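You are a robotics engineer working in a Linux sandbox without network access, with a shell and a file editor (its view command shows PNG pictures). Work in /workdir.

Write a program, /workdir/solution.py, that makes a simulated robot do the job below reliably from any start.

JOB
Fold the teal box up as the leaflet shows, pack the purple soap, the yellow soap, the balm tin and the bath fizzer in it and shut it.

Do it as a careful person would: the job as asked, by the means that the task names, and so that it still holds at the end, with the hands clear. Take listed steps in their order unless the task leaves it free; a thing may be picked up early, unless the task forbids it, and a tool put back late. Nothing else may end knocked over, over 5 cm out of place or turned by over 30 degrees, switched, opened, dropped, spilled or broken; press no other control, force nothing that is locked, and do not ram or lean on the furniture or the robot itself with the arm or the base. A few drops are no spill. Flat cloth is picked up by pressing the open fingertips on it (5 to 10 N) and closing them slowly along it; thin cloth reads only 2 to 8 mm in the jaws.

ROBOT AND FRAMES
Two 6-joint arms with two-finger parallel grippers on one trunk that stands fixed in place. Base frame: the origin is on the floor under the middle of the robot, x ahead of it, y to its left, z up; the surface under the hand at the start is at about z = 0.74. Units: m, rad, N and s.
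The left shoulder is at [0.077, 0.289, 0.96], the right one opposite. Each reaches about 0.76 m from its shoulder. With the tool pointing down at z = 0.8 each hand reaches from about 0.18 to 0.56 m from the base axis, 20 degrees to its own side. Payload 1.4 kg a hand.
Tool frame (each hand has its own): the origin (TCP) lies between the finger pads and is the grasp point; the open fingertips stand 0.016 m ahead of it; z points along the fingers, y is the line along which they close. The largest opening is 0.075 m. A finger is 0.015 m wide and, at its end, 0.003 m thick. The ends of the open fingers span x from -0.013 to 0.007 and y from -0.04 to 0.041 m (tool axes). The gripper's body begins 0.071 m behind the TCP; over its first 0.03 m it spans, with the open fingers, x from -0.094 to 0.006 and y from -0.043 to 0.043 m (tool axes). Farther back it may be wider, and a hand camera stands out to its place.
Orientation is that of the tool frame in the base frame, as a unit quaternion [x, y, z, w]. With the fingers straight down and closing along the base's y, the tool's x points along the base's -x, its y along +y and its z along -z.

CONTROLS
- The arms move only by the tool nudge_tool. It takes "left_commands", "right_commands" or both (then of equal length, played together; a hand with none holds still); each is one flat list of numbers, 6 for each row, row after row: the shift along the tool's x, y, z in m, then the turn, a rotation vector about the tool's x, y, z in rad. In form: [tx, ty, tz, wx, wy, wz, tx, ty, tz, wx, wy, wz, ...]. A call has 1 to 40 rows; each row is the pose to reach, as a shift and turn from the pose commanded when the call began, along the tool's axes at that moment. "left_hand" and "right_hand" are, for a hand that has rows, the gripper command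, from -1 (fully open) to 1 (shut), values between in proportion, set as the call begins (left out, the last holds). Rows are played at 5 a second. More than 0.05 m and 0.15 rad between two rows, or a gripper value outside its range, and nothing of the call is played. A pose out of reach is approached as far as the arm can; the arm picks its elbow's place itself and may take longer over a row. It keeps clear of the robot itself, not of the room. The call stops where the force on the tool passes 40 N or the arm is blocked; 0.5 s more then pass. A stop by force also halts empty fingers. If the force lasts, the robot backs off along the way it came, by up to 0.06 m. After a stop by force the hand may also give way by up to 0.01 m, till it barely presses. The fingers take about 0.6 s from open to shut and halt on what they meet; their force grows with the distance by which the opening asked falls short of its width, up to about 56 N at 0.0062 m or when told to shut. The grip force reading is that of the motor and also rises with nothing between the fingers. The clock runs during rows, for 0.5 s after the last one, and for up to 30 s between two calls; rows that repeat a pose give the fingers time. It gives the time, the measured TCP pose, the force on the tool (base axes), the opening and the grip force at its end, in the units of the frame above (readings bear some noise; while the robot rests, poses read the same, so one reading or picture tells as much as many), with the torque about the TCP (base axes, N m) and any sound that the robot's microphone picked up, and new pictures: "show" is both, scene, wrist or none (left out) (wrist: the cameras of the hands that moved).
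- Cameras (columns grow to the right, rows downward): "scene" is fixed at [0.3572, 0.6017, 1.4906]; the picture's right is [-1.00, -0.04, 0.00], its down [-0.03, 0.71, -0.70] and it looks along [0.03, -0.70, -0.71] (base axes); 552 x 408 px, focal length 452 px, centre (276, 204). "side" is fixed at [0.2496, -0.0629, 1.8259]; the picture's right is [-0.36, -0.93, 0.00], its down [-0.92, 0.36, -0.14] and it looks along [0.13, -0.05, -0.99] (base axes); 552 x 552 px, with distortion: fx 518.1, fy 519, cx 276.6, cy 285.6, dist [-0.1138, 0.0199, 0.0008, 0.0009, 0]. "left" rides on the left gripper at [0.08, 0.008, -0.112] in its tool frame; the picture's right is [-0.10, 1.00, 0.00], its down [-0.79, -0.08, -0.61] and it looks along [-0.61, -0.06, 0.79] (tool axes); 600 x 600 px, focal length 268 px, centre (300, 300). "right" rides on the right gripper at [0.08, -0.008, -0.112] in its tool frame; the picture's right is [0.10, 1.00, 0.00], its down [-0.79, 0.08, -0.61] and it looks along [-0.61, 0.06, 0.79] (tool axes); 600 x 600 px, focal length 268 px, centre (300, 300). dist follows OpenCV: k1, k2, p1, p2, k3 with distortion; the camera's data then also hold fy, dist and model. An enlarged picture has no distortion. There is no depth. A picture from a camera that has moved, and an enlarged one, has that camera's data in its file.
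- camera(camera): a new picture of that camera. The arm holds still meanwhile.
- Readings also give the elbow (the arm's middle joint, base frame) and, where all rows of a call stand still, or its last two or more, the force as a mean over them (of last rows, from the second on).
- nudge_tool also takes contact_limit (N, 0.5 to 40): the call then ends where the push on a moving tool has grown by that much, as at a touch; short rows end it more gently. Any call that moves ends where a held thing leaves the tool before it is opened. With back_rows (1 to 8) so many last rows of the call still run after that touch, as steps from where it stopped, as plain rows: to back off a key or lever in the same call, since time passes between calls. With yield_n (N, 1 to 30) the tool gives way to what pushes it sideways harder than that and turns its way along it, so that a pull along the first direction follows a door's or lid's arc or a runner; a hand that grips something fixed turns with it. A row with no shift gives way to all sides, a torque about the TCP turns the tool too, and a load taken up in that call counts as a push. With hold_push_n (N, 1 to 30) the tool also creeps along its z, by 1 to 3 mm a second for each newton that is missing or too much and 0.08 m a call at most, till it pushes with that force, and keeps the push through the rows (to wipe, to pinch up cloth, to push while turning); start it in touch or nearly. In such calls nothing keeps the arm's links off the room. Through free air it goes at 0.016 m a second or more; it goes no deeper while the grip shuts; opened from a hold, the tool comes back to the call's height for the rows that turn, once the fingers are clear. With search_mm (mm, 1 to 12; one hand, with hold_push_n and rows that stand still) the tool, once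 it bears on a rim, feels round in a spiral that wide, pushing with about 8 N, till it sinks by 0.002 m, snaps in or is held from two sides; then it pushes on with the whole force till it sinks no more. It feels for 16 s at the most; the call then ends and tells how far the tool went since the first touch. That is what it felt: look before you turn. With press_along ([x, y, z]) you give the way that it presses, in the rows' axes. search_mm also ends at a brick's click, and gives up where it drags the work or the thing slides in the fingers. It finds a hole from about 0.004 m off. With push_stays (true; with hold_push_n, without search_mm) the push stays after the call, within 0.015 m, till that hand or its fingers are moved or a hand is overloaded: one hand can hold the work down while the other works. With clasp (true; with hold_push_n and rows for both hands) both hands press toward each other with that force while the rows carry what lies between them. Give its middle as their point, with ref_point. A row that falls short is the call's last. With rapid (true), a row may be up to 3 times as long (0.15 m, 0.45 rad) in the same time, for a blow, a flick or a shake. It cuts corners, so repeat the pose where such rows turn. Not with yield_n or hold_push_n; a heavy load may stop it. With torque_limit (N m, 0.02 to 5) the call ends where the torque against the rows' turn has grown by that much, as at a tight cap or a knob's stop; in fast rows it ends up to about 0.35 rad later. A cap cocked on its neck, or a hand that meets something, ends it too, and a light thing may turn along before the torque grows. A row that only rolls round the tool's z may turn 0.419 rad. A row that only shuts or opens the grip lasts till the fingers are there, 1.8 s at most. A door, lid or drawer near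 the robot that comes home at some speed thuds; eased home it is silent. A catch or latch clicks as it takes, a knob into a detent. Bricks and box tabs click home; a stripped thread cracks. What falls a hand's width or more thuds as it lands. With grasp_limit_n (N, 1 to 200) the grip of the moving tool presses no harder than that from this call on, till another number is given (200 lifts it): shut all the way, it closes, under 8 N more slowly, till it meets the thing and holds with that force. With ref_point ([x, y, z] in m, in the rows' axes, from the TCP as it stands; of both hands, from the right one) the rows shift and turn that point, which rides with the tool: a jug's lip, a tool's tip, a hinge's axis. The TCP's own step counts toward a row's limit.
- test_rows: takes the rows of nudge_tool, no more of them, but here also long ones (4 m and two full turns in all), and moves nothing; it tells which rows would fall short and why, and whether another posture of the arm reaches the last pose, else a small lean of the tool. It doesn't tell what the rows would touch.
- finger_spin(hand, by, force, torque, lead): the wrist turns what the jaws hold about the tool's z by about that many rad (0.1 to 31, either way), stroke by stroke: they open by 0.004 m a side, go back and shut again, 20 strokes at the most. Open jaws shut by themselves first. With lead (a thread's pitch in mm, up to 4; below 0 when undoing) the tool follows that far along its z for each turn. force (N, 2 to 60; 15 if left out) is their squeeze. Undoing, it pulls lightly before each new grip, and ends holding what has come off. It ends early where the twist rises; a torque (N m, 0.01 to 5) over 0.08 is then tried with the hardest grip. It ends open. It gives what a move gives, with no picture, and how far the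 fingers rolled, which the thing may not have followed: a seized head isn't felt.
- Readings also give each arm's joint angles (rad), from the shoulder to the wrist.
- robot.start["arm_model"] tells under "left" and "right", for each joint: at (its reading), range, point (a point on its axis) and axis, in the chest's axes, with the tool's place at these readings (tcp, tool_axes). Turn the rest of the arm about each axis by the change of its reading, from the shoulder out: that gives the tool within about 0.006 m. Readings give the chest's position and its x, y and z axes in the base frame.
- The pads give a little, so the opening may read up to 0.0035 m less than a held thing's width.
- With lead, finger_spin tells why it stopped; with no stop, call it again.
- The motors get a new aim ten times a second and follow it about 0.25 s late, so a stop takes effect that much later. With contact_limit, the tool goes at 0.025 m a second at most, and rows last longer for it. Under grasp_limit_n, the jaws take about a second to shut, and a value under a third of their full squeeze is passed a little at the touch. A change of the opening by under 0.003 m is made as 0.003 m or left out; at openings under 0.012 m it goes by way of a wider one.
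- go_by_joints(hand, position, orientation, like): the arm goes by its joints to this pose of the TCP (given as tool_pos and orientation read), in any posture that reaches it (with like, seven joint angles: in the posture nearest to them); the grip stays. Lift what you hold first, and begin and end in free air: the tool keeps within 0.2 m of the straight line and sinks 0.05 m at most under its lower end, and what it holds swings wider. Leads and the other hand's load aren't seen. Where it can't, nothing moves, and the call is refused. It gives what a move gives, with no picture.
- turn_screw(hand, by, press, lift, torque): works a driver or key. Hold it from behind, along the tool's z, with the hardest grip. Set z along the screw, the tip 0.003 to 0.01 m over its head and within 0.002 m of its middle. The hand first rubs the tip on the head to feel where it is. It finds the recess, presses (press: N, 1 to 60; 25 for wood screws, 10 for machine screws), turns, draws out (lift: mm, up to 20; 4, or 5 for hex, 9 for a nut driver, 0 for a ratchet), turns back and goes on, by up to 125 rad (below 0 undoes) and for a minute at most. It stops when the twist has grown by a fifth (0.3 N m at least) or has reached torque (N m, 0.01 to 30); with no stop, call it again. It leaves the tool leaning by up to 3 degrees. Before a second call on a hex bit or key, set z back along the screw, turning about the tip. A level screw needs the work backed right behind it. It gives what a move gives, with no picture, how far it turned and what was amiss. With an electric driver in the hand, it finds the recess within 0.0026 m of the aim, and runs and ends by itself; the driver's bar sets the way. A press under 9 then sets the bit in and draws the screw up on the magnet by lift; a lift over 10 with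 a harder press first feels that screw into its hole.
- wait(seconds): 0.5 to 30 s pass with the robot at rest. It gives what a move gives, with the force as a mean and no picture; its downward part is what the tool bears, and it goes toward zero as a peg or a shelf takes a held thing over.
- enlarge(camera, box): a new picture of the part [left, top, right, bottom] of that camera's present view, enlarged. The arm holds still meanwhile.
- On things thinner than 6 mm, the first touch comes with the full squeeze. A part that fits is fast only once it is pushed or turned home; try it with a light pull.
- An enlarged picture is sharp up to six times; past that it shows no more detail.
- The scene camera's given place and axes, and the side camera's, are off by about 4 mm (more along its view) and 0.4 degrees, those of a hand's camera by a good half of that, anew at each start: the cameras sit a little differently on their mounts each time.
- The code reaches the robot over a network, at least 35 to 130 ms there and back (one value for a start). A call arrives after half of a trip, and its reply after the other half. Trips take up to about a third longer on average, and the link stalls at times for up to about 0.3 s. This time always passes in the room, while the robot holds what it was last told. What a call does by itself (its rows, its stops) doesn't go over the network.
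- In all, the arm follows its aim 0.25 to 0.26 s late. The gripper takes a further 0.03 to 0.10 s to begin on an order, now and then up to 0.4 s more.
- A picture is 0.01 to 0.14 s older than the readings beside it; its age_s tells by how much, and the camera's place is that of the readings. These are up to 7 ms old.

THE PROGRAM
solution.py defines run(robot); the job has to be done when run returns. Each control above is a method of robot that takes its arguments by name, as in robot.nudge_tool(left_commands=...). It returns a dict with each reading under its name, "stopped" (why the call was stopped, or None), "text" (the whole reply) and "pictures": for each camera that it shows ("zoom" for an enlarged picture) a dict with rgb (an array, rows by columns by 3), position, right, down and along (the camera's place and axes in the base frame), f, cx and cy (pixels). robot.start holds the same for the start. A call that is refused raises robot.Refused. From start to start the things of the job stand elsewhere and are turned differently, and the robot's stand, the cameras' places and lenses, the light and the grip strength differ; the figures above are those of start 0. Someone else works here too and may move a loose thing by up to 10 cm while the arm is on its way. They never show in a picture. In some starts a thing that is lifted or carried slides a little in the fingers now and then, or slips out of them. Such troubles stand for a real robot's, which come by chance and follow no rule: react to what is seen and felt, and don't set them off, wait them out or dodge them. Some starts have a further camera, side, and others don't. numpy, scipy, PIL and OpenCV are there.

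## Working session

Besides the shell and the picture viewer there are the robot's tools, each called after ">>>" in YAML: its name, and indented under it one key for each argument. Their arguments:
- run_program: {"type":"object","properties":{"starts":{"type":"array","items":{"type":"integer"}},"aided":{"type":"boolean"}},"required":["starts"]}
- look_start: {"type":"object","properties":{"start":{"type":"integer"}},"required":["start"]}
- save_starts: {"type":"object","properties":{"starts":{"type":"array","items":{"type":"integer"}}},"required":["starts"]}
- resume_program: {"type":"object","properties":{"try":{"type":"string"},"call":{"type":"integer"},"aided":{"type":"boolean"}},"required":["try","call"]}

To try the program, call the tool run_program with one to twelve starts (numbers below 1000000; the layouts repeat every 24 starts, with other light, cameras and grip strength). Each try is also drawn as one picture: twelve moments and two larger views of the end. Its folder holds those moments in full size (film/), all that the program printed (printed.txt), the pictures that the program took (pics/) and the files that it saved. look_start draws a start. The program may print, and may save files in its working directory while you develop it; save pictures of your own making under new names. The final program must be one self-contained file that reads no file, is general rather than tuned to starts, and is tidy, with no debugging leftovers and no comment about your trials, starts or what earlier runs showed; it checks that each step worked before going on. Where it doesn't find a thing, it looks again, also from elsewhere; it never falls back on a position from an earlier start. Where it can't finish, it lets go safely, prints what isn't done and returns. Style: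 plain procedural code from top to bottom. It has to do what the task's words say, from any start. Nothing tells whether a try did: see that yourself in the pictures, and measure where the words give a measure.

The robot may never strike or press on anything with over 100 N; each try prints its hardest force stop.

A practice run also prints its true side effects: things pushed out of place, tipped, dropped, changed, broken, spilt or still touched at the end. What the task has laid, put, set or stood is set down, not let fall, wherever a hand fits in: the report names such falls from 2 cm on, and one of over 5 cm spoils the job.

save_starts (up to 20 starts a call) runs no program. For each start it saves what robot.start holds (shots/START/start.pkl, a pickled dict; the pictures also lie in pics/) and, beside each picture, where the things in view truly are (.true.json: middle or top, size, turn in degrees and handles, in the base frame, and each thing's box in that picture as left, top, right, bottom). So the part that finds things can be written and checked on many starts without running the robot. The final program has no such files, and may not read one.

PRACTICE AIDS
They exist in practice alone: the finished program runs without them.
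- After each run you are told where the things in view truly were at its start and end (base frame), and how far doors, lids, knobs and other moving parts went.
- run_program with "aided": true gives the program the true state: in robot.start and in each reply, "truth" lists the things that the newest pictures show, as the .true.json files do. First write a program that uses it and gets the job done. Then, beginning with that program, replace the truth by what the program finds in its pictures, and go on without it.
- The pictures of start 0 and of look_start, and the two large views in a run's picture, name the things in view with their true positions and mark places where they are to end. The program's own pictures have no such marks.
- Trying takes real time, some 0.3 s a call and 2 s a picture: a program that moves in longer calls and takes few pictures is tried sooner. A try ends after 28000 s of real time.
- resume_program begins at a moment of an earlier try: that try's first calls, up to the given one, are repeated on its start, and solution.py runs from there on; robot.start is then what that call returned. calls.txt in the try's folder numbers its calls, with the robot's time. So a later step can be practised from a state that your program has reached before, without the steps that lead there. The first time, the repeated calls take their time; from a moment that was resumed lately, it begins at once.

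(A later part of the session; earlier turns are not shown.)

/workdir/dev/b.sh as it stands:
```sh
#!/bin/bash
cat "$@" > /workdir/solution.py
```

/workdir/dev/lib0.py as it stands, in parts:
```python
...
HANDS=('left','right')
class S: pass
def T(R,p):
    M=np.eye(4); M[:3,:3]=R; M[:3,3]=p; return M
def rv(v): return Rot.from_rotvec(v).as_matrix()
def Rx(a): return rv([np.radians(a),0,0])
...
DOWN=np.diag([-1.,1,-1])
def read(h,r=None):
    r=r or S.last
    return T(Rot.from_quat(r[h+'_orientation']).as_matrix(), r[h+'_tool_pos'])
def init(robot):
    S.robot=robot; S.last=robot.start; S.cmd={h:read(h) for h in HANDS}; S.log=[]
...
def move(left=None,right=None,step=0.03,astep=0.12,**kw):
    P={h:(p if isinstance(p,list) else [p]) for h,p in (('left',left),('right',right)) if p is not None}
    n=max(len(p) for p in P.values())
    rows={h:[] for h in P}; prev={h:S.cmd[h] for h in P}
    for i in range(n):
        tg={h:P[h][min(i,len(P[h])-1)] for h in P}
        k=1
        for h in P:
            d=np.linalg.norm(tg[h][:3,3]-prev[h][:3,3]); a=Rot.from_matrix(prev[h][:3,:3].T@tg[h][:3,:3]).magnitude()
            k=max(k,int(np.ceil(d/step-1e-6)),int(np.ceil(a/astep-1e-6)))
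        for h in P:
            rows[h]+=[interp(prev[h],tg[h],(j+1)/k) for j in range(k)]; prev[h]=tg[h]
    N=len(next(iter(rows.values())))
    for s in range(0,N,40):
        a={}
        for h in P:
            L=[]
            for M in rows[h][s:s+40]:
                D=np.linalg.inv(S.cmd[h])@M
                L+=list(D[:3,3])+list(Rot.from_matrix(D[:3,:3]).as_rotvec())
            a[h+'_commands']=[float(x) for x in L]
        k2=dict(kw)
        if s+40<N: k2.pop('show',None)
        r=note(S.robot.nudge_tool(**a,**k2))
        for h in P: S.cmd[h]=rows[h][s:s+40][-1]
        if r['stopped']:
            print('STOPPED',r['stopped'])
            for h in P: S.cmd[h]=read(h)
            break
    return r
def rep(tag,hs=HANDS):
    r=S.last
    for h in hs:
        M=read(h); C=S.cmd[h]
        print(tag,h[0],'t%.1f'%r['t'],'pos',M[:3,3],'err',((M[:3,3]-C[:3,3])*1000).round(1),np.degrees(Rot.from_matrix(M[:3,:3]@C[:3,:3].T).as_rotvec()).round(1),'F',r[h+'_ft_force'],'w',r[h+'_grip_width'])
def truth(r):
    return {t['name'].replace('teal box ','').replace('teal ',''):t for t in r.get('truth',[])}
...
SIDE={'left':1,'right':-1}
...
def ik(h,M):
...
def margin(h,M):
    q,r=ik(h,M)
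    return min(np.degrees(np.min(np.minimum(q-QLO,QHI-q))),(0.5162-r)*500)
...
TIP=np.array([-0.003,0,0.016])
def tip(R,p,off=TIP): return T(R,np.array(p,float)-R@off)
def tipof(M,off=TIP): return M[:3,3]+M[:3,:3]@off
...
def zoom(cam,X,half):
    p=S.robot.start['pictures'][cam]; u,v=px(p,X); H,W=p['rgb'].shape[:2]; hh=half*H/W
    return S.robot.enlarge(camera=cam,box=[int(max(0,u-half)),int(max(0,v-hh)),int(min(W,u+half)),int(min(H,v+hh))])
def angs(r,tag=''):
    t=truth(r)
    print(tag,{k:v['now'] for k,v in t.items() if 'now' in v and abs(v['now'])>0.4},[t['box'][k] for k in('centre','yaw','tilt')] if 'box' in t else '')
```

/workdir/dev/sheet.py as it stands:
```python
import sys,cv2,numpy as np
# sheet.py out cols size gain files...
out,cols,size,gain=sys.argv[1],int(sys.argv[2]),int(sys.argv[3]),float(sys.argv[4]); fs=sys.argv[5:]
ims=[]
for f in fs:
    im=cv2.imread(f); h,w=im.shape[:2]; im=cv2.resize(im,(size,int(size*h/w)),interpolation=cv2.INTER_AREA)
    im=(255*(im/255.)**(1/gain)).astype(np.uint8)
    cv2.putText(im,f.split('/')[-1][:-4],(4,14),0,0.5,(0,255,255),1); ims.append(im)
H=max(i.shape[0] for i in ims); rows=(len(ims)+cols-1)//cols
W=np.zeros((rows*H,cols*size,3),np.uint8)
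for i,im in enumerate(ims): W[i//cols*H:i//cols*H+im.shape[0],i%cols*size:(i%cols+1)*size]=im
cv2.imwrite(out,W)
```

View /tmp/s.png

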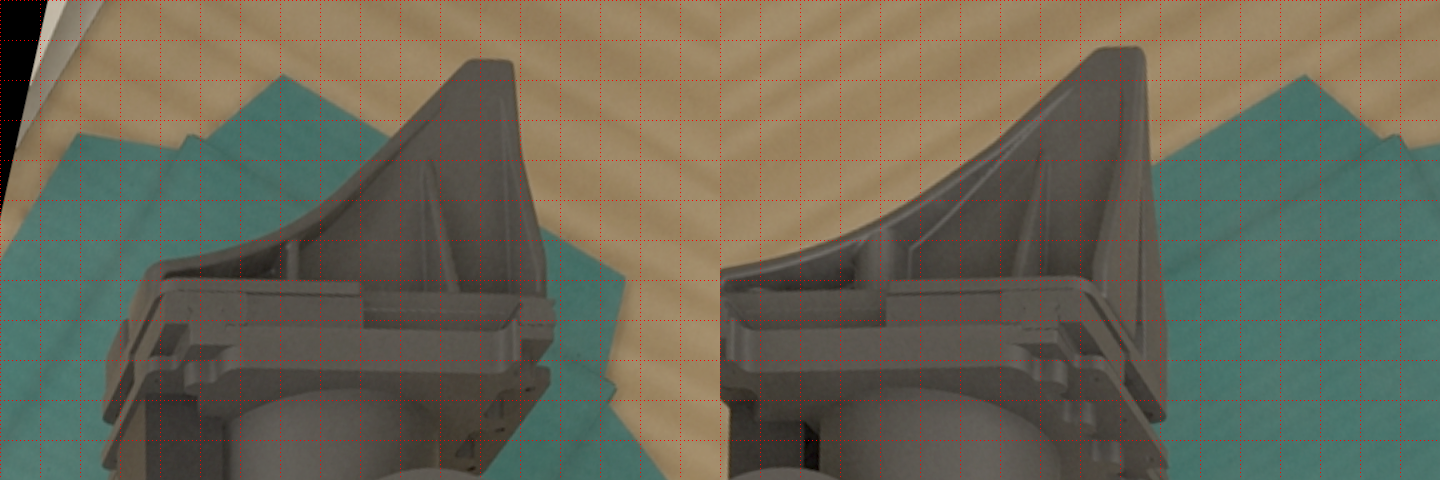

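```bash
cd /workdir; cat >> dev/lib0.py <<'E'
def fk(h,q):
    s=SIDE[h]; A=rv([0,0,-s*q[0]]); phi=q[1]+q[2]+q[3]; f=q[1]+q[2]-0.24017
    u=0.02+0.264*np.sin(q[1])+0.25224*np.sin(f)+0.074*np.sin(phi); w=0.264*np.cos(q[1])+0.25224*np.cos(f)+0.074*np.cos(phi)
    R=A@rv([0,phi,0])@rv([-s*(q[4]-np.pi/2),0,0])@rv([0,0,-s*q[5]])
    return T(R,A@[u,0,w]+[0.06,0.3*s,0.96]+R@[0.044,0,0.1663])
def jpath(h,B,n=8):
    a=ik(h,S.cmd[h])[0]; b=ik(h,B)[0]
    if margin(h,B)<1: print('!! margin',h,margin(h,B),ik(h,B))
    return [fk(h,a+(b-a)*(i+1)/n) for i in range(n)]
def jmove(left=None,right=None,**kw):
    kw.setdefault('step',0.045); kw.setdefault('astep',0.14)
    return move(left=None if left is None else jpath('left',left),right=None if right is None else jpath('right',right),**kw)
def settle(left=None,right=None,n=2,**kw):
    G={h:g for h,g in (('left',left),('right',right)) if g is not None}
    for i in range(n):
        C={}
        for h,g in G.items():
            C[h]=S.cmd[h].copy(); C[h][:3,3]+=0.8*(g[:3,3]-read(h)[:3,3])
        r=move(**C,**(kw if i==n-1 else {}))
    return r
_print=print
def print(*a,**k):
    with open('log.txt','a') as f: _print(*a,file=f,**k)
E
python3 - <<'E'
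s=open('/workdir/dev/lib0.py').read()
s=s.replace("""        if r['stopped']:
            print('STOPPED',r['stopped'])""","""        if r['stopped'] or 'out of reach' in r['text']:
            print('STOPPED',r['stopped'],[l for l in r['text'].split('\\n') if 'reach' in l])""")
s=s.replace("_print=print\ndef print(*a,**k):\n    with open('log.txt','a') as f: _print(*a,file=f,**k)","_print=print\nif __name__!='__main__':\n    def print(*a,**k):\n        with open('log.txt','a') as f: _print(*a,file=f,**k)")
open('/workdir/dev/lib0.py','w').write(s)
E
cat > dev/e4.py <<'E'
def run(robot):
    init(robot)
    RL=Rx(-35)@DOWN; RR=Rx(20)@DOWN
    move(left=tip(RL,[0.383,0.20,0.78]),right=tip(RR,[0.383,0.02,0.78]),left_hand=1,right_hand=1); rep('pre')
    for z in (0.76,0.75,0.74,0.73,0.72):
        r=move(left=tip(RL,[0.383,0.20,z]),right=tip(RR,[0.383,0.02,z]),step=0.005); rep('z%.3f'%z)
    r=move(left=tip(RL,[0.383,0.20,0.735]),show='both'); rep('l up');angs(r)
    z0=0.737
    zoom('scene',[0.383,0.18,0.75],50)
    r=move(left=tip(RL,[0.383,0.170,z0]),step=0.003,show='both'); rep('l edge'); angs(r)
    zoom('scene',[0.383,0.18,0.75],50)
    for a in (15,30,60,90):
        r=move(left=tip(RL,[0.383,0.141+0.029*np.cos(np.radians(a)),z0+0.008+0.034*np.sin(np.radians(a))]),step=0.003,show='both'); rep('l %d'%a,['left']); angs(r)
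    r=move(left=tip(RL,[0.383,0.22,0.79]),show='both'); rep('away',['left']); angs(r)
E
dev/b.sh dev/lib0.py dev/e4.py; python3 -c "
exec(open('dev/lib0.py').read())
for h in HANDS:
    q=np.array([.3,.4,1.5,.5,1.2,.7]);print(ik(h,fk(h,q)))"
```

```text
(array([0.3, 0.4, 1.5, 0.5, 1.2, 0.7]), np.float64(0.4172194878334427))
(array([0.3, 0.4, 1.5, 0.5, 1.2, 0.7]), np.float64(0.4172194878334427))
```

>>> run_program:
  starts: [8]
  aided: true

```text
start 8: the program ran to its end; ended at 20 s after 15 calls; force stops 0; side effects: gift box is still touched; picture: runs/006_start8/film.png
truly, at the start (base frame, m): teal box middle [0.383, 0.05, 0.741], turned -90.0 degrees; purple soap middle [0.28, 0.381, 0.751], turned 131.0 degrees; teal box inside top [0.385, 0.05, 0.743], turned -90.0 degrees; yellow soap middle [0.314, -0.124, 0.751], turned 79.0 degrees; balm tin middle [0.337, 0.262, 0.75], turned 87.0 degrees; bath fizzer middle [0.252, -0.205, 0.752], turned 98.0 degrees; teal box right front ear middle [0.283, -0.063, 0.741], turned to -0.0 degrees (shut 90.0, open 0.0); teal box right side middle [0.383, -0.063, 0.741], turned to 0.0 degrees (shut 90.0, open 0.0); teal box left front ear middle [0.283, 0.163, 0.741], turned to -0.0 degrees (shut 90.0, open 0.0); teal box left side middle [0.383, 0.163, 0.741], turned to 0.0 degrees (shut 90.0, open 0.0); teal box front wall middle [0.285, 0.05, 0.741], turned to -0.0 degrees (shut 90.0, open 0.0); teal box wall top middle [0.26, 0.05, 0.741], turned to -0.0 degrees (shut 90.0, open 0.0); teal box inner wall middle [0.236, 0.05, 0.741], turned to 0.0 degrees (shut 90.0, open 0.0); teal box right back ear middle [0.481, -0.063, 0.741], turned to 0.0 degrees (shut 90.0, open 0.0); teal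 box left back ear middle [0.481, 0.163, 0.741], turned to 0.0 degrees (shut 90.0, open 0.0); teal box back wall middle [0.482, 0.05, 0.741], turned to -0.0 degrees (shut 90.0, open 0.0)
truly, at the end (base frame, m): teal box middle [0.384, 0.052, 0.741], turned -90.0 degrees; purple soap middle [0.28, 0.381, 0.751], turned 131.0 degrees; teal box inside top [0.385, 0.052, 0.743], turned -90.0 degrees; yellow soap middle [0.314, -0.124, 0.751], turned 79.0 degrees; balm tin middle [0.337, 0.262, 0.75], turned 87.0 degrees; bath fizzer middle [0.252, -0.205, 0.752], turned 98.0 degrees; teal box right side middle [0.384, -0.062, 0.742], turned to 0.0 degrees (shut 90.0, open 0.0); teal box left side middle [0.384, 0.165, 0.741], turned to 0.0 degrees (shut 90.0, open 0.0); teal box back wall middle [0.482, 0.052, 0.741], turned to 0.0 degrees (shut 90.0, open 0.0); teal box front wall middle [0.285, 0.052, 0.742], turned to 0.0 degrees (shut 90.0, open 0.0); teal box right back ear middle [0.481, -0.061, 0.742], turned to 0.0 degrees (shut 90.0, open 0.0); teal box left front ear middle [0.283, 0.165, 0.742], turned to 0.0 degrees (shut 90.0, open 0.0); teal box wall top middle [0.26, 0.052, 0.742], turned to -0.0 degrees (shut 90.0, open 0.0); teal box right front ear middle [0.283, -0.061, 0.742], turned to 0.0 degrees (shut 90.0, open 0.0); teal box left back ear middle [0.481, 0.164, 0.742], turned to 0.0 degrees (shut 90.0, open 0.0); teal box inner wall middle [0.236, 0.052, 0.742], turned to -0.0 degrees (shut 90.0, open 0.0)
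truly, parts that move: teal box right front ear turns from 90 (shut) to 0 (open) degrees: -0 at the start, -0 to -0 on the way, 0 at the end; teal box right side turns from 90 (shut) to 0 (open) degrees: 0 at the start, 0 to 0 on the way, 0 at the end; teal box left front ear turns from 90 (shut) to 0 (open) degrees: -0 at the start, -0 to -0 on the way, 0 at the end; teal box left side turns from 90 (shut) to 0 (open) degrees: 0 at the start, 0 to 0 on the way, 0 at the end; teal box front wall turns from 90 (shut) to 0 (open) degrees: -0 at the start, -0 to -0 on the way, 0 at the end; teal box wall top turns from 90 (shut) to 0 (open) degrees: -0 at the start, -0 to -0 on the way, -0 at the end; teal box inner wall turns from 90 (shut) to 0 (open) degrees: 0 at the start, 0 to 0 on the way, -0 at the end; teal box right back ear turns from 90 (shut) to 0 (open) degrees: 0 at the start, 0 to 0 on the way, 0 at the end
```

```bash
cd /workdir; cat > dev/l.sh <<'E'
#!/bin/bash
cat $(ls -d /workdir/runs/* | tail -1)/log.txt
E
chmod +x dev/l.sh; dev/l.sh
```

```text
pre l t2.0 pos [0.3776 0.2084 0.7948] err [-2.4 -0.8  1.7] [0.6 0.4 0. ] F [-4.5, -2.4, 1.5] w 0.0
pre r t2.0 pos [0.379  0.0106 0.797 ] err [-1.  -3.9  2. ] [-0.9  0.1  0. ] F [-6.6, -4.3, 0.7] w 0.0
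z0.760 l t3.5 pos [0.3821 0.2088 0.7766] err [ 2.1 -0.4  3.5] [ 0.7 -0.4 -0. ] F [-0.7, -0.6, 2.4] w 0.0
z0.760 r t3.5 pos [0.3844 0.0155 0.7816] err [4.4 1.  6.6] [-0.1 -0.9 -0. ] F [-0.7, -0.4, 2.3] w 0.0
z0.750 l t4.5 pos [0.3826 0.2097 0.7662] err [2.6 0.5 3.1] [ 0.7 -0.4 -0. ] F [-0.4, -0.7, 0.5] w 0.0
z0.750 r t4.5 pos [0.3841 0.0145 0.7711] err [ 4.1 -0.   6.1] [-0.1 -0.8 -0.1] F [0.4, 0.0, 2.2] w 0.0
z0.740 l t5.6 pos [0.3835 0.2094 0.7559] err [3.5 0.2 2.8] [ 0.7 -0.6 -0. ] F [-1.3, 0.3, 2.2] w 0.0
z0.740 r t5.6 pos [0.3839 0.0153 0.761 ] err [3.9 0.8 6. ] [-0.1 -0.8 -0.1] F [0.2, -0.2, 1.9] w 0.0
z0.730 l t6.6 pos [0.3835 0.2092 0.7512] err [3.5 0.  8.1] [ 0.4 -0.6  0.1] F [-4.2, -0.3, 6.1] w 0.0
z0.730 r t6.6 pos [0.3843 0.0158 0.7603] err [ 4.3  1.3 15.3] [ 0.2 -0.8 -0.1] F [-2.6, -2.6, 6.5] w 0.0
z0.720 l t7.7 pos [0.3828 0.2082 0.7502] err [ 2.8 -1.  17.1] [-1.3 -0.2  0.5] F [-2.5, 1.7, 9.0] w 0.0
z0.720 r t7.7 pos [0.3842 0.0164 0.7596] err [ 4.2  1.9 24.6] [ 0.8 -0.6 -0.1] F [-1.4, -3.1, 9.3] w 0.0
l up l t8.5 pos [0.3826 0.2083 0.7516] err [ 2.6 -0.9  3.5] [-1.3 -0.   0.6] F [-0.4, 2.0, 1.8] w 0.0
l up r t8.5 pos [0.3842 0.0164 0.7597] err [ 4.2  1.9 24.7] [ 0.9 -0.6 -0.1] F [-1.4, -3.1, 9.6] w 0.0
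 {} [[0.384, 0.051, 0.741], -90.0, 0]
l edge l t11.5 pos [0.3856 0.1925 0.7525] err [ 5.6 13.3  2.4] [ 1.4 -0.4  1.1] F [3.4, 7.0, 2.6] w 0.0
l edge r t11.5 pos [0.3843 0.0167 0.7597] err [ 4.3  2.2 24.7] [ 0.9 -0.6 -0.1] F [-1.1, -3.4, 9.9] w 0.0
 {} [[0.384, 0.051, 0.741], -90.0, 0]
l 15 l t13.5 pos [0.3815 0.1815 0.7608] err [ 1.5  3.3 -6.1] [ 1.  -0.3 -0.1] F [4.6, 0.1, -2.1] w 0.0
 {} [[0.384, 0.051, 0.741], -90.0, 0]
l 30 l t14.7 pos [0.3802 0.1794 0.7689] err [ 0.2  4.1 -6.2] [ 1.   0.1 -0. ] F [1.2, 0.6, -1.8] w 0.0
 {} [[0.384, 0.051, 0.741], -90.0, 0]
l 60 l t16.6 pos [0.381  0.1684 0.7823] err [ 1.   3.7 -5.3] [ 0.8 -0.3 -0. ] F [3.9, 0.7, -2.5] w 0.0
 {} [[0.384, 0.051, 0.741], -90.0, 0]
l 90 l t18.5 pos [0.378  0.1535 0.7872] err [-2.   3.3 -4.9] [ 0.8  0.6 -0.1] F [3.6, 1.1, -3.4] w 0.0
 {} [[0.384, 0.052, 0.741], -90.0, 0]
away l t19.8 pos [0.3762 0.2258 0.7968] err [-3.8 -3.4 -6.3] [ 0.6  0.8 -0.1] F [-2.6, -0.9, -2.2] w 0.0
 {} [[0.384, 0.052, 0.741], -90.0, 0]
```

```bash
cd /workdir; ls runs/006_start8/pics/*.png | xargs -n1 basename | tr '\n' ' '; cd runs/006_start8/pics; python3 /workdir/dev/sheet.py /tmp/s.png 3 500 1.3 *zoom.png 0*_left.png
```

```text
000_left.png 000_right.png 000_scene.png 000_side.png 008_left.png 008_scene.png 009_zoom.png 010_left.png 010_scene.png 011_zoom.png 012_left.png 012_scene.png 013_left.png 013_scene.png 014_left.png 014_scene.png 015_left.png 015_scene.png 016_left.png 016_scene.png 
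```

View /tmp/s.png

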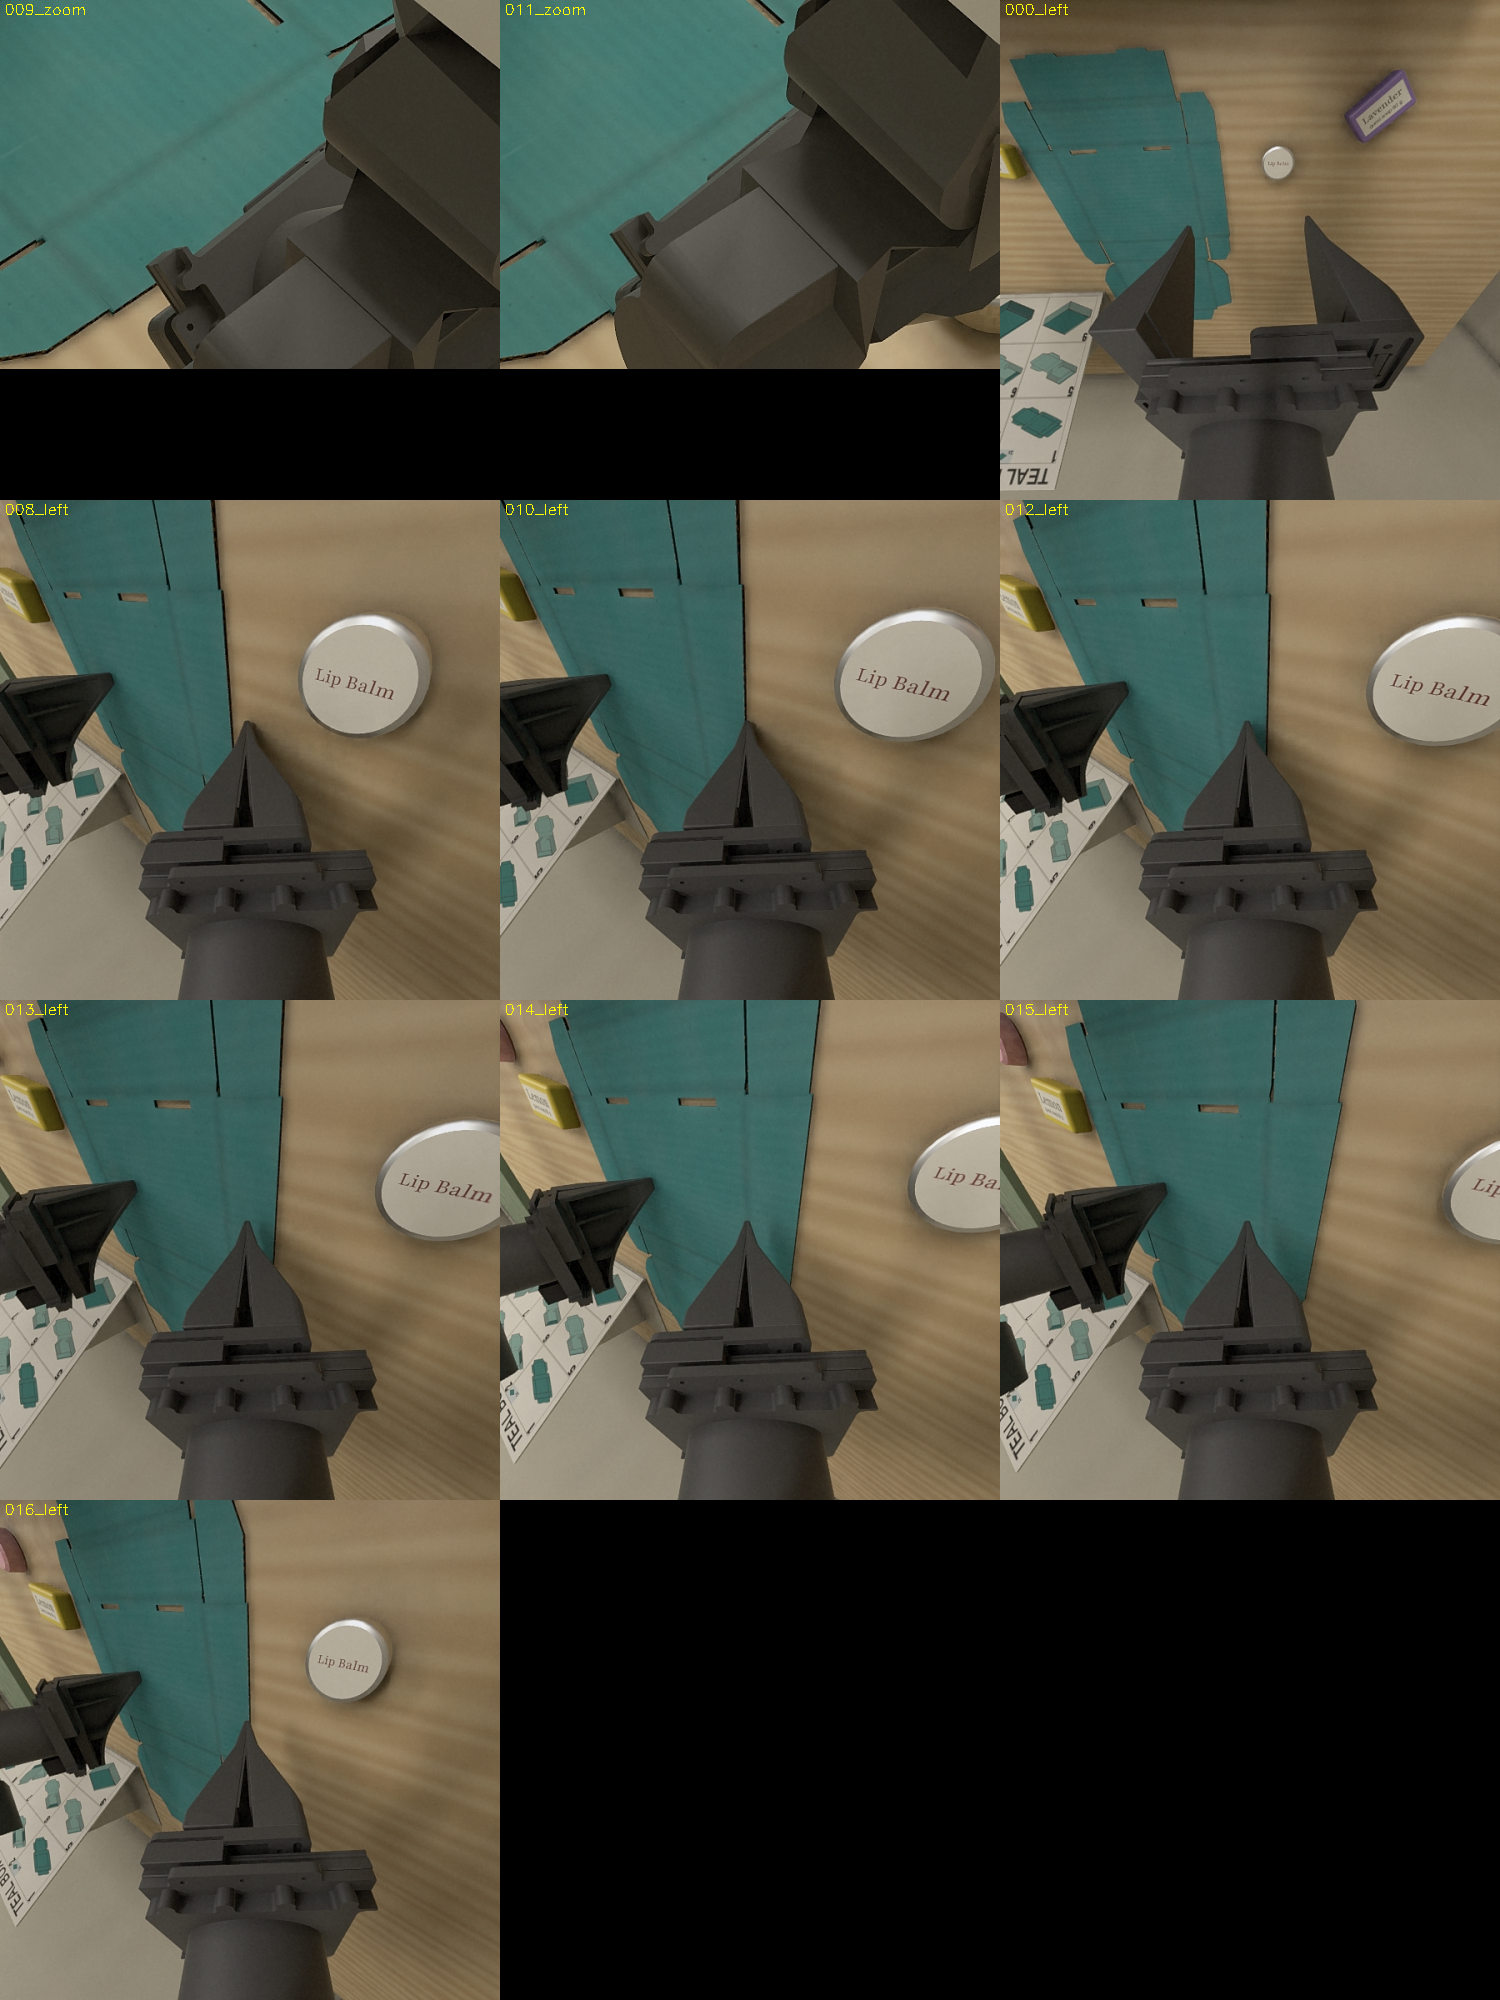

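```bash
cd /workdir; cat > dev/e5.py <<'E'
def run(robot):
    init(robot)
    RR=Rx(20)@DOWN
    move(left=tip(Rx(-20)@DOWN,[0.383,0.20,0.78]),right=tip(RR,[0.383,0.0,0.78]),left_hand=1,right_hand=1)
    move(right=tip(RR,[0.383,0.0,0.70]),step=0.01); rep('hold',['right'])
    for name,tilt,g,push in (('open10',10,0,0.03),('open25',25,0,0.03),('open45',45,0,0.03),('shut20',20,1,0.03),('shut50',50,1,0.03)):
        R=Rx(-tilt)@DOWN; off=TIP+[0,0.0375*(1-g)/2,0]
        move(left=tip(R,[0.383,0.20,0.77],off),left_hand=g)
        move(left=tip(R,[0.383,0.20,0.728],off),step=0.01); print(name,'down',tipof(read('left'),off))
        r=move(left=tip(R,[0.383,0.184-push,0.728],off),step=0.006,show='wrist'); rep(name+' edge',['left']); print(tipof(read('left'),off)); angs(r)
        for z in (0.745,0.755,0.765):
            r=move(left=tip(R,[0.383,0.184-push,z],off),step=0.003,show='wrist'); rep(name+' lift',['left']); print(tipof(read('left'),off)); angs(r)
        r=move(left=tip(R,[0.383,0.21,0.77],off),show='wrist'); angs(r,'after')
        if truth(r)['left side']['now']>3:
            move(left=[tip(R,[0.383,0.21,0.80],off),tip(R,[0.383,0.165,0.80],off),tip(R,[0.383,0.178,0.725],off),tip(R,[0.383,0.178,0.77],off)],step=0.01)
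E
dev/b.sh dev/lib0.py dev/e5.py
```

```text
(no output)
```

>>> run_program:
  starts: [8]
  aided: true

```text
start 8: the program ran to its end; ended at 60 s after 37 calls; force stops 0; side effects: gift box is still touched; picture: runs/007_start8/film.png
truly, at the start (base frame, m): teal box middle [0.383, 0.05, 0.741], turned -90.0 degrees; purple soap middle [0.28, 0.381, 0.751], turned 131.0 degrees; teal box inside top [0.385, 0.05, 0.743], turned -90.0 degrees; yellow soap middle [0.314, -0.124, 0.751], turned 79.0 degrees; balm tin middle [0.337, 0.262, 0.75], turned 87.0 degrees; bath fizzer middle [0.252, -0.205, 0.752], turned 98.0 degrees; teal box right front ear middle [0.283, -0.063, 0.741], turned to -0.0 degrees (shut 90.0, open 0.0); teal box right side middle [0.383, -0.063, 0.741], turned to 0.0 degrees (shut 90.0, open 0.0); teal box left front ear middle [0.283, 0.163, 0.741], turned to -0.0 degrees (shut 90.0, open 0.0); teal box left side middle [0.383, 0.163, 0.741], turned to 0.0 degrees (shut 90.0, open 0.0); teal box front wall middle [0.285, 0.05, 0.741], turned to -0.0 degrees (shut 90.0, open 0.0); teal box wall top middle [0.26, 0.05, 0.741], turned to -0.0 degrees (shut 90.0, open 0.0); teal box inner wall middle [0.236, 0.05, 0.741], turned to 0.0 degrees (shut 90.0, open 0.0); teal box right back ear middle [0.481, -0.063, 0.741], turned to 0.0 degrees (shut 90.0, open 0.0); teal box left back ear middle [0.481, 0.163, 0.741], turned to 0.0 degrees (shut 90.0, open 0.0); teal box back wall middle [0.482, 0.05, 0.741], turned to -0.0 degrees (shut 90.0, open 0.0)
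truly, at the end (base frame, m): teal box middle [0.384, 0.052, 0.741], turned -90.0 degrees; purple soap middle [0.28, 0.381, 0.751], turned 131.0 degrees; teal box inside top [0.386, 0.052, 0.743], turned -90.0 degrees; yellow soap middle [0.314, -0.124, 0.751], turned 79.0 degrees; balm tin middle [0.337, 0.262, 0.75], turned 87.0 degrees; bath fizzer middle [0.252, -0.205, 0.752], turned 98.0 degrees; teal box right side middle [0.384, -0.061, 0.742], turned to 0.0 degrees (shut 90.0, open 0.0); teal box left side middle [0.384, 0.165, 0.742], turned to 0.7 degrees (shut 90.0, open 0.0); teal box front wall middle [0.286, 0.052, 0.742], turned to 0.0 degrees (shut 90.0, open 0.0); teal box back wall middle [0.482, 0.052, 0.741], turned to 0.0 degrees (shut 90.0, open 0.0); teal box right back ear middle [0.482, -0.061, 0.742], turned to 0.0 degrees (shut 90.0, open 0.0); teal box right front ear middle [0.284, -0.061, 0.742], turned to 0.0 degrees (shut 90.0, open 0.0); teal box left back ear middle [0.481, 0.165, 0.742], turned to 0.0 degrees (shut 90.0, open 0.0); teal box left front ear middle [0.283, 0.165, 0.742], turned to 0.0 degrees (shut 90.0, open 0.0); teal box wall top middle [0.261, 0.052, 0.742], turned to -0.0 degrees (shut 90.0, open 0.0); teal box inner wall middle [0.236, 0.052, 0.742], turned to -0.0 degrees (shut 90.0, open 0.0)
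truly, parts that move: teal box right front ear turns from 90 (shut) to 0 (open) degrees: -0 at the start, -0 to -0 on the way, 0 at the end; teal box right side turns from 90 (shut) to 0 (open) degrees: 0 at the start, 0 to 0 on the way, 0 at the end; teal box left front ear turns from 90 (shut) to 0 (open) degrees: -0 at the start, -0 to -0 on the way, 0 at the end; teal box left side turns from 90 (shut) to 0 (open) degrees: 0 at the start, 0 to 5.5 on the way, 0.7 at the end; teal box front wall turns from 90 (shut) to 0 (open) degrees: -0 at the start, -0 to -0 on the way, 0 at the end; teal box wall top turns from 90 (shut) to 0 (open) degrees: -0 at the start, -0 to -0 on the way, -0 at the end; teal box inner wall turns from 90 (shut) to 0 (open) degrees: 0 at the start, 0 to 0 on the way, -0 at the end; teal box right back ear turns from 90 (shut) to 0 (open) degrees: 0 at the start, 0 to 0 on the way, 0 at the end
```

```bash
cd /workdir; dev/l.sh
```

```text
hold r t4.3 pos [ 0.3827 -0.0016  0.7585] err [ 2.7  3.9 43.5] [ 2.5  1.2 -0.3] F [-3.8, -6.3, 18.0] w 0.0
open10 down [0.387  0.2    0.7386]
open10 edge l t9.2 pos [0.3835 0.1623 0.756 ] err [ 3.5 24.   9. ] [ 4.5 -0.9  0.5] F [-3.9, 6.9, 6.4] w 0.0384
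[0.3866 0.1795 0.7383]
 {} [[0.383, 0.051, 0.741], -90.0, 0]
open10 lift l t11.1 pos [0.383  0.1597 0.7576] err [ 3.  21.4 -6.4] [ 4.2 -0.8  0.4] F [0.0, 5.6, 0.0] w 0.0384
[0.3861 0.1767 0.7398]
 {} [[0.383, 0.051, 0.741], -90.0, 0]
open10 lift l t12.6 pos [0.3823 0.16   0.7611] err [  2.3  21.7 -12.9] [ 4.2 -0.5  0.4] F [1.1, 5.1, -3.1] w 0.0384
[0.3854 0.177  0.7433]
 {'left side': 3.9} [[0.383, 0.051, 0.741], -90.0, 0]
open10 lift l t14.0 pos [0.3769 0.1435 0.7765] err [-3.1  5.2 -7.5] [ 0.8  0.6 -0.2] F [0.6, 0.2, -2.9] w 0.038
[0.3798 0.1595 0.7577]
 {'left side': 0.5} [[0.383, 0.051, 0.741], -90.0, 0]
after {'left side': 0.5} [[0.383, 0.051, 0.741], -90.0, 0]
open25 down [0.3852 0.1998 0.7389]
open25 edge l t20.5 pos [0.3825 0.1799 0.7597] err [ 2.5 36.1  9.3] [6.5 0.3 2. ] F [-3.4, 12.2, 13.3] w 0.0386
[0.385  0.1927 0.7386]
 {'left side': 0.5} [[0.384, 0.051, 0.741], -90.0, 0]
open25 lift l t22.3 pos [0.3826 0.1666 0.7618] err [ 2.6 22.8 -5.6] [ 5.  -0.5  0.5] F [2.3, 5.8, 0.8] w 0.0384
[0.3857 0.1788 0.7404]
 {} [[0.384, 0.051, 0.741], -90.0, 0]
open25 lift l t23.8 pos [0.3746 0.15   0.7704] err [-5.4  6.2 -7. ] [ 1.7  1.1 -0.4] F [1.0, 1.3, -2.8] w 0.038
[0.3772 0.1609 0.7482]
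 {} [[0.384, 0.051, 0.741], -90.0, 0]
open25 lift l t25.2 pos [0.3767 0.1481 0.7799] err [-3.3  4.3 -7.5] [ 0.9  0.7 -0.1] F [-0.5, 0.5, -3.5] w 0.038
[0.3795 0.1587 0.7576]
 {} [[0.384, 0.051, 0.741], -90.0, 0]
after {} [[0.384, 0.051, 0.741], -90.0, 0]
open45 down [0.3828 0.1989 0.7384]
open45 edge l t31.4 pos [0.3888 0.1775 0.7634] err [ 8.8 25.4 10.8] [2.  0.8 3.2] F [-1.1, 15.5, 11.2] w 0.0381
[0.3913 0.1805 0.7389]
 {} [[0.384, 0.052, 0.741], -90.0, 0]
open45 lift l t33.2 pos [0.3887 0.1765 0.765 ] err [ 8.7 24.4 -4.6] [ 3.9 -0.   2.6] F [4.3, 11.9, 2.7] w 0.0384
[0.3916 0.1802 0.7406]
 {} [[0.384, 0.052, 0.741], -90.0, 0]
open45 lift l t34.7 pos [0.3887 0.1761 0.7663] err [  8.7  24.  -13.3] [ 4.9 -0.7  2.2] F [5.2, 9.0, -1.4] w 0.0385
[0.3919 0.1802 0.742 ]
 {} [[0.384, 0.052, 0.741], -90.0, 0]
open45 lift l t36.1 pos [0.3878 0.1758 0.7714] err [  7.8  23.7 -18.2] [ 5.5 -1.2  1.6] F [4.8, 6.4, -5.5] w 0.0384
[0.3912 0.1802 0.7472]
 {'left side': 5.5} [[0.384, 0.052, 0.741], -90.0, 0]
after {'left side': 0.6} [[0.384, 0.052, 0.741], -90.0, 0]
shut20 down [0.3876 0.1998 0.7386]
shut20 edge l t42.5 pos [0.3845 0.1985 0.7537] err [ 4.5 39.  10.7] [ 6.9 -0.1  1.5] F [0.3, 13.5, 12.5] w 0.0
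[0.3876 0.195  0.7381]
 {'left side': 0.6} [[0.384, 0.052, 0.741], -90.0, 0]
shut20 lift l t44.4 pos [0.3857 0.1854 0.7552] err [ 5.7 25.9 -4.8] [ 5.6 -0.9  0.4] F [2.7, 6.4, 2.0] w 0.0
[0.389  0.1814 0.7397]
 {} [[0.384, 0.052, 0.741], -90.0, 0]
shut20 lift l t45.8 pos [0.3816 0.1761 0.7617] err [ 1.6 16.6 -8.3] [3.4 0.  0.2] F [4.2, 1.2, -3.0] w 0.0
[0.3846 0.1716 0.7464]
 {'left side': 0.5} [[0.384, 0.052, 0.741], -90.0, 0]
shut20 lift l t47.3 pos [0.378  0.1637 0.7737] err [-2.   4.2 -6.3] [ 0.9  0.5 -0.1] F [2.3, 0.6, -2.1] w 0.0
[0.3809 0.1585 0.7586]
 {'left side': 0.5} [[0.384, 0.052, 0.741], -90.0, 0]
after {'left side': 0.5} [[0.384, 0.052, 0.741], -90.0, 0]
shut50 down [0.3806 0.1988 0.737 ]
shut50 edge l t54.0 pos [0.3863 0.1942 0.7485] err [ 6.3 27.9 10.2] [1.3 0.9 3.3] F [1.1, 18.2, 9.1] w 0.0
[0.3898 0.1824 0.7379]
 {} [[0.384, 0.052, 0.741], -90.0, 0]
shut50 lift l t55.8 pos [0.3869 0.1941 0.7503] err [ 6.9 27.8 -5. ] [3.8 0.2 2.8] F [3.7, 14.6, 2.0] w 0.0
[0.3904 0.1827 0.7392]
 {} [[0.384, 0.052, 0.741], -90.0, 0]
shut50 lift l t57.3 pos [0.3868 0.1938 0.7516] err [  6.8  27.5 -13.7] [ 5.3 -0.6  2.2] F [4.3, 12.2, -1.2] w 0.0
[0.3904 0.1827 0.7403]
 {} [[0.384, 0.052, 0.741], -90.0, 0]
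shut50 lift l t58.8 pos [0.3866 0.1937 0.7557] err [  6.6  27.4 -19.6] [ 6.1 -1.   1.7] F [3.2, 9.5, -2.9] w 0.0
[0.3901 0.1827 0.7442]
 {'left side': 4.4} [[0.384, 0.052, 0.741], -90.0, 0]
after {'left side': 0.7} [[0.384, 0.052, 0.741], -90.0, 0]
```

```bash
cd /workdir; cat > dev/e6.py <<'E'
def run(robot):
    init(robot)
    RR=Rx(20)@DOWN
    move(left=tip(Rx(-20)@DOWN,[0.383,0.20,0.78]),right=tip(RR,[0.383,0.0,0.78]),left_hand=1,right_hand=1)
    move(right=tip(RR,[0.383,0.0,0.70]),step=0.01); rep('hold',['right'])
    R=Rx(-50)@DOWN; off=TIP
    def go(y,z,tag,step=0.004):
        r=move(left=tip(R,[0.383,y,z]),step=step,show='wrist'); t=truth(r)
        print(tag,'cmd',y,z,'tip',tipof(read('left')),r['left_ft_force'],t['left side']['now'] if 'left side' in t else None,t['box']['centre'],t['box']['tilt'])
    move(left=tip(R,[0.383,0.20,0.77]))
    move(left=tip(R,[0.383,0.20,0.731]),step=0.01)
    go(0.154,0.731,'edge',0.006)
    for z in (0.765,0.77,0.775,0.78,0.785): go(0.154,z,'lift')
    go(0.20,0.785,'rel',0.02)
    for y in (0.155,0.14,0.125,0.11):
        move(left=tip(R,[0.383,0.20,0.75]),step=0.02)
        go(0.175,0.748,'in',0.01)
        go(y,0.775,'fold'); 
        go(0.20,0.765,'rel',0.02)
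        robot.wait(seconds=5); r=robot.camera(camera='left'); angs(r,'5s')
E
dev/b.sh dev/lib0.py dev/e6.py
```

```text
(no output)
```

>>> run_program:
  starts: [8]
  aided: true

```text
start 8: the program ran to its end; ended at 69 s after 35 calls; force stops 0; side effects: gift box is still touched; picture: runs/008_start8/film.png
truly, at the start (base frame, m): teal box middle [0.383, 0.05, 0.741], turned -90.0 degrees; purple soap middle [0.28, 0.381, 0.751], turned 131.0 degrees; teal box inside top [0.385, 0.05, 0.743], turned -90.0 degrees; yellow soap middle [0.314, -0.124, 0.751], turned 79.0 degrees; balm tin middle [0.337, 0.262, 0.75], turned 87.0 degrees; bath fizzer middle [0.252, -0.205, 0.752], turned 98.0 degrees; teal box right front ear middle [0.283, -0.063, 0.741], turned to -0.0 degrees (shut 90.0, open 0.0); teal box right side middle [0.383, -0.063, 0.741], turned to 0.0 degrees (shut 90.0, open 0.0); teal box left front ear middle [0.283, 0.163, 0.741], turned to -0.0 degrees (shut 90.0, open 0.0); teal box left side middle [0.383, 0.163, 0.741], turned to 0.0 degrees (shut 90.0, open 0.0); teal box front wall middle [0.285, 0.05, 0.741], turned to -0.0 degrees (shut 90.0, open 0.0); teal box wall top middle [0.26, 0.05, 0.741], turned to -0.0 degrees (shut 90.0, open 0.0); teal box inner wall middle [0.236, 0.05, 0.741], turned to 0.0 degrees (shut 90.0, open 0.0); teal box right back ear middle [0.481, -0.063, 0.741], turned to 0.0 degrees (shut 90.0, open 0.0); teal box left back ear middle [0.481, 0.163, 0.741], turned to 0.0 degrees (shut 90.0, open 0.0); teal box back wall middle [0.482, 0.05, 0.741], turned to -0.0 degrees (shut 90.0, open 0.0)
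truly, at the end (base frame, m): teal box middle [0.384, 0.053, 0.741], turned -90.0 degrees; purple soap middle [0.28, 0.381, 0.751], turned 131.0 degrees; teal box inside top [0.386, 0.053, 0.743], turned -90.0 degrees; yellow soap middle [0.314, -0.124, 0.751], turned 79.0 degrees; balm tin middle [0.337, 0.262, 0.75], turned 87.0 degrees; bath fizzer middle [0.252, -0.205, 0.752], turned 98.0 degrees; teal box left side middle [0.383, 0.166, 0.742], turned to 0.1 degrees (shut 90.0, open 0.0); teal box right side middle [0.384, -0.06, 0.742], turned to 0.0 degrees (shut 90.0, open 0.0); teal box front wall middle [0.286, 0.053, 0.742], turned to 0.0 degrees (shut 90.0, open 0.0); teal box back wall middle [0.482, 0.054, 0.741], turned to 0.0 degrees (shut 90.0, open 0.0); teal box left back ear middle [0.481, 0.166, 0.742], turned to 0.0 degrees (shut 90.0, open 0.0); teal box left front ear middle [0.283, 0.166, 0.742], turned to 0.0 degrees (shut 90.0, open 0.0); teal box right back ear middle [0.482, -0.059, 0.742], turned to 0.0 degrees (shut 90.0, open 0.0); teal box right front ear middle [0.284, -0.06, 0.742], turned to 0.0 degrees (shut 90.0, open 0.0); teal box wall top middle [0.261, 0.052, 0.742], turned to -0.0 degrees (shut 90.0, open 0.0); teal box inner wall middle [0.236, 0.052, 0.742], turned to -0.0 degrees (shut 90.0, open 0.0)
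truly, parts that move: teal box right front ear turns from 90 (shut) to 0 (open) degrees: -0 at the start, -0 to -0 on the way, 0 at the end; teal box right side turns from 90 (shut) to 0 (open) degrees: 0 at the start, 0 to 0 on the way, 0 at the end; teal box left front ear turns from 90 (shut) to 0 (open) degrees: -0 at the start, -0 to -0 on the way, 0 at the end; teal box left side turns from 90 (shut) to 0 (open) degrees: 0 at the start, 0 to 9.4 on the way, 0.1 at the end; teal box front wall turns from 90 (shut) to 0 (open) degrees: -0 at the start, -0 to -0 on the way, 0 at the end; teal box wall top turns from 90 (shut) to 0 (open) degrees: -0 at the start, -0 to -0 on the way, -0 at the end; teal box inner wall turns from 90 (shut) to 0 (open) degrees: 0 at the start, 0 to 0 on the way, -0 at the end; teal box right back ear turns from 90 (shut) to 0 (open) degrees: 0 at the start, 0 to 0 on the way, 0 at the end
```

```bash
cd /workdir; dev/l.sh
```

```text
hold r t4.3 pos [ 0.3822 -0.0021  0.7583] err [ 2.2  3.4 43.3] [ 2.7  1.2 -0.4] F [-8.3, -9.9, 20.4] w 0.0
edge cmd 0.154 0.731 tip [0.3895 0.1808 0.7379] [1.2, 17.6, 8.3] -0.0 [0.383, 0.051, 0.741] 0
lift cmd 0.154 0.765 tip [0.3898 0.181  0.7454] [2.6, 10.1, -3.0] 6.2 [0.383, 0.05, 0.741] 0
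lift cmd 0.154 0.77 tip [0.3896 0.1806 0.7482] [3.7, 8.7, -3.7] 9.4 [0.383, 0.05, 0.741] 0
lift cmd 0.154 0.775 tip [0.3842 0.1619 0.7629] [2.6, 0.5, -3.4] 0.1 [0.384, 0.051, 0.741] 0
lift cmd 0.154 0.78 tip [0.3836 0.1576 0.7731] [2.7, 0.6, -2.7] 0.1 [0.384, 0.051, 0.741] 0
lift cmd 0.154 0.785 tip [0.3833 0.1573 0.7781] [1.9, 0.9, -1.9] 0.1 [0.384, 0.051, 0.741] 0
rel cmd 0.2 0.785 tip [0.3822 0.1994 0.7855] [-3.3, -2.6, 1.5] 0.1 [0.384, 0.051, 0.741] 0
in cmd 0.175 0.748 tip [0.3854 0.1793 0.7471] [0.8, 1.9, -0.6] 0.1 [0.384, 0.051, 0.741] 0
fold cmd 0.155 0.775 tip [0.3838 0.1583 0.7699] [4.0, 2.3, -3.4] 0.1 [0.384, 0.051, 0.741] 0
rel cmd 0.2 0.765 tip [0.3832 0.1988 0.7663] [-5.7, -3.1, 2.1] 0.1 [0.384, 0.051, 0.741] 0
5s {} [[0.384, 0.051, 0.741], -90.0, 0]
in cmd 0.175 0.748 tip [0.3844 0.1782 0.7467] [2.7, 1.4, -0.3] 0.1 [0.384, 0.051, 0.741] 0
fold cmd 0.14 0.775 tip [0.3825 0.1432 0.7702] [3.8, 1.3, -2.9] 0.1 [0.384, 0.052, 0.741] 0
rel cmd 0.2 0.765 tip [0.3821 0.1991 0.7658] [-4.3, -2.8, 1.2] 0.1 [0.384, 0.052, 0.741] 0
5s {} [[0.384, 0.052, 0.741], -90.0, 0]
in cmd 0.175 0.748 tip [0.3841 0.1785 0.7458] [1.3, 0.9, 0.4] 0.1 [0.384, 0.052, 0.741] 0
fold cmd 0.125 0.775 tip [0.3829 0.1284 0.7709] [3.4, 2.1, -1.7] 0.1 [0.384, 0.052, 0.741] 0
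rel cmd 0.2 0.765 tip [0.3817 0.1987 0.766 ] [-6.5, -3.6, 2.8] 0.1 [0.384, 0.052, 0.741] 0
5s {} [[0.384, 0.053, 0.741], -90.0, 0]
in cmd 0.175 0.748 tip [0.3845 0.1789 0.7471] [4.5, 2.2, -2.7] 0.1 [0.384, 0.053, 0.741] 0
fold cmd 0.11 0.775 tip [0.3827 0.113  0.7711] [3.0, 0.6, -2.0] 0.1 [0.384, 0.053, 0.741] 0
rel cmd 0.2 0.765 tip [0.3824 0.1983 0.767 ] [-3.5, -2.5, 1.3] 0.1 [0.384, 0.053, 0.741] 0
5s {} [[0.384, 0.053, 0.741], -90.0, 0]
```

```bash
cd /workdir; cat > dev/e7.py <<'E'
def run(robot):
    init(robot)
    RR=Rx(20)@DOWN
    move(left=tip(Rx(-20)@DOWN,[0.383,0.20,0.80]),right=tip(RR,[0.383,0.0,0.78]),left_hand=-1,right_hand=1)
    move(right=tip(RR,[0.383,0.0,0.70]),step=0.01); rep('hold',['right'])
    R=Rx(-58)@DOWN; off=TIP+[0,0.039,0]
    def go(y,z,tag,step=0.004):
        r=move(left=tip(R,[0.383,y,z],off),step=step,show='wrist'); t=truth(r)
        print(tag,'cmd %.3f %.3f'%(y,z),'tip',tipof(read('left'),off),r['left_ft_force'],t['left side']['now'] if 'left side' in t else None,t['box']['centre'],t['box']['tilt'])
        return t['left side']['now']
    move(left=tip(R,[0.383,0.20,0.77],off))
    move(left=tip(R,[0.383,0.20,0.731],off),step=0.01)
    go(0.155,0.731,'edge',0.006)
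    for a in (20,45,60,75,90,105):
        c,s=np.cos(np.radians(a)),np.sin(np.radians(a)); rc=0.014+0.016*min(a,60)/60
        go(0.138+rc*c,0.748+rc*s,'lift%d'%a)
    a=go(0.20,0.785,'rel',0.02)
    if a<8: return
    for y in (0.155,0.14,0.125,0.11):
        move(left=tip(R,[0.383,0.20,0.745],off),step=0.02)
        go(0.17,0.742,'in',0.01)
        go(y,0.770,'fold'); 
        go(0.20,0.765,'rel',0.02)
        robot.wait(seconds=5); r=robot.camera(camera='left'); angs(r,'5s')
E
dev/b.sh dev/lib0.py dev/e7.py
```

```text
(no output)
```

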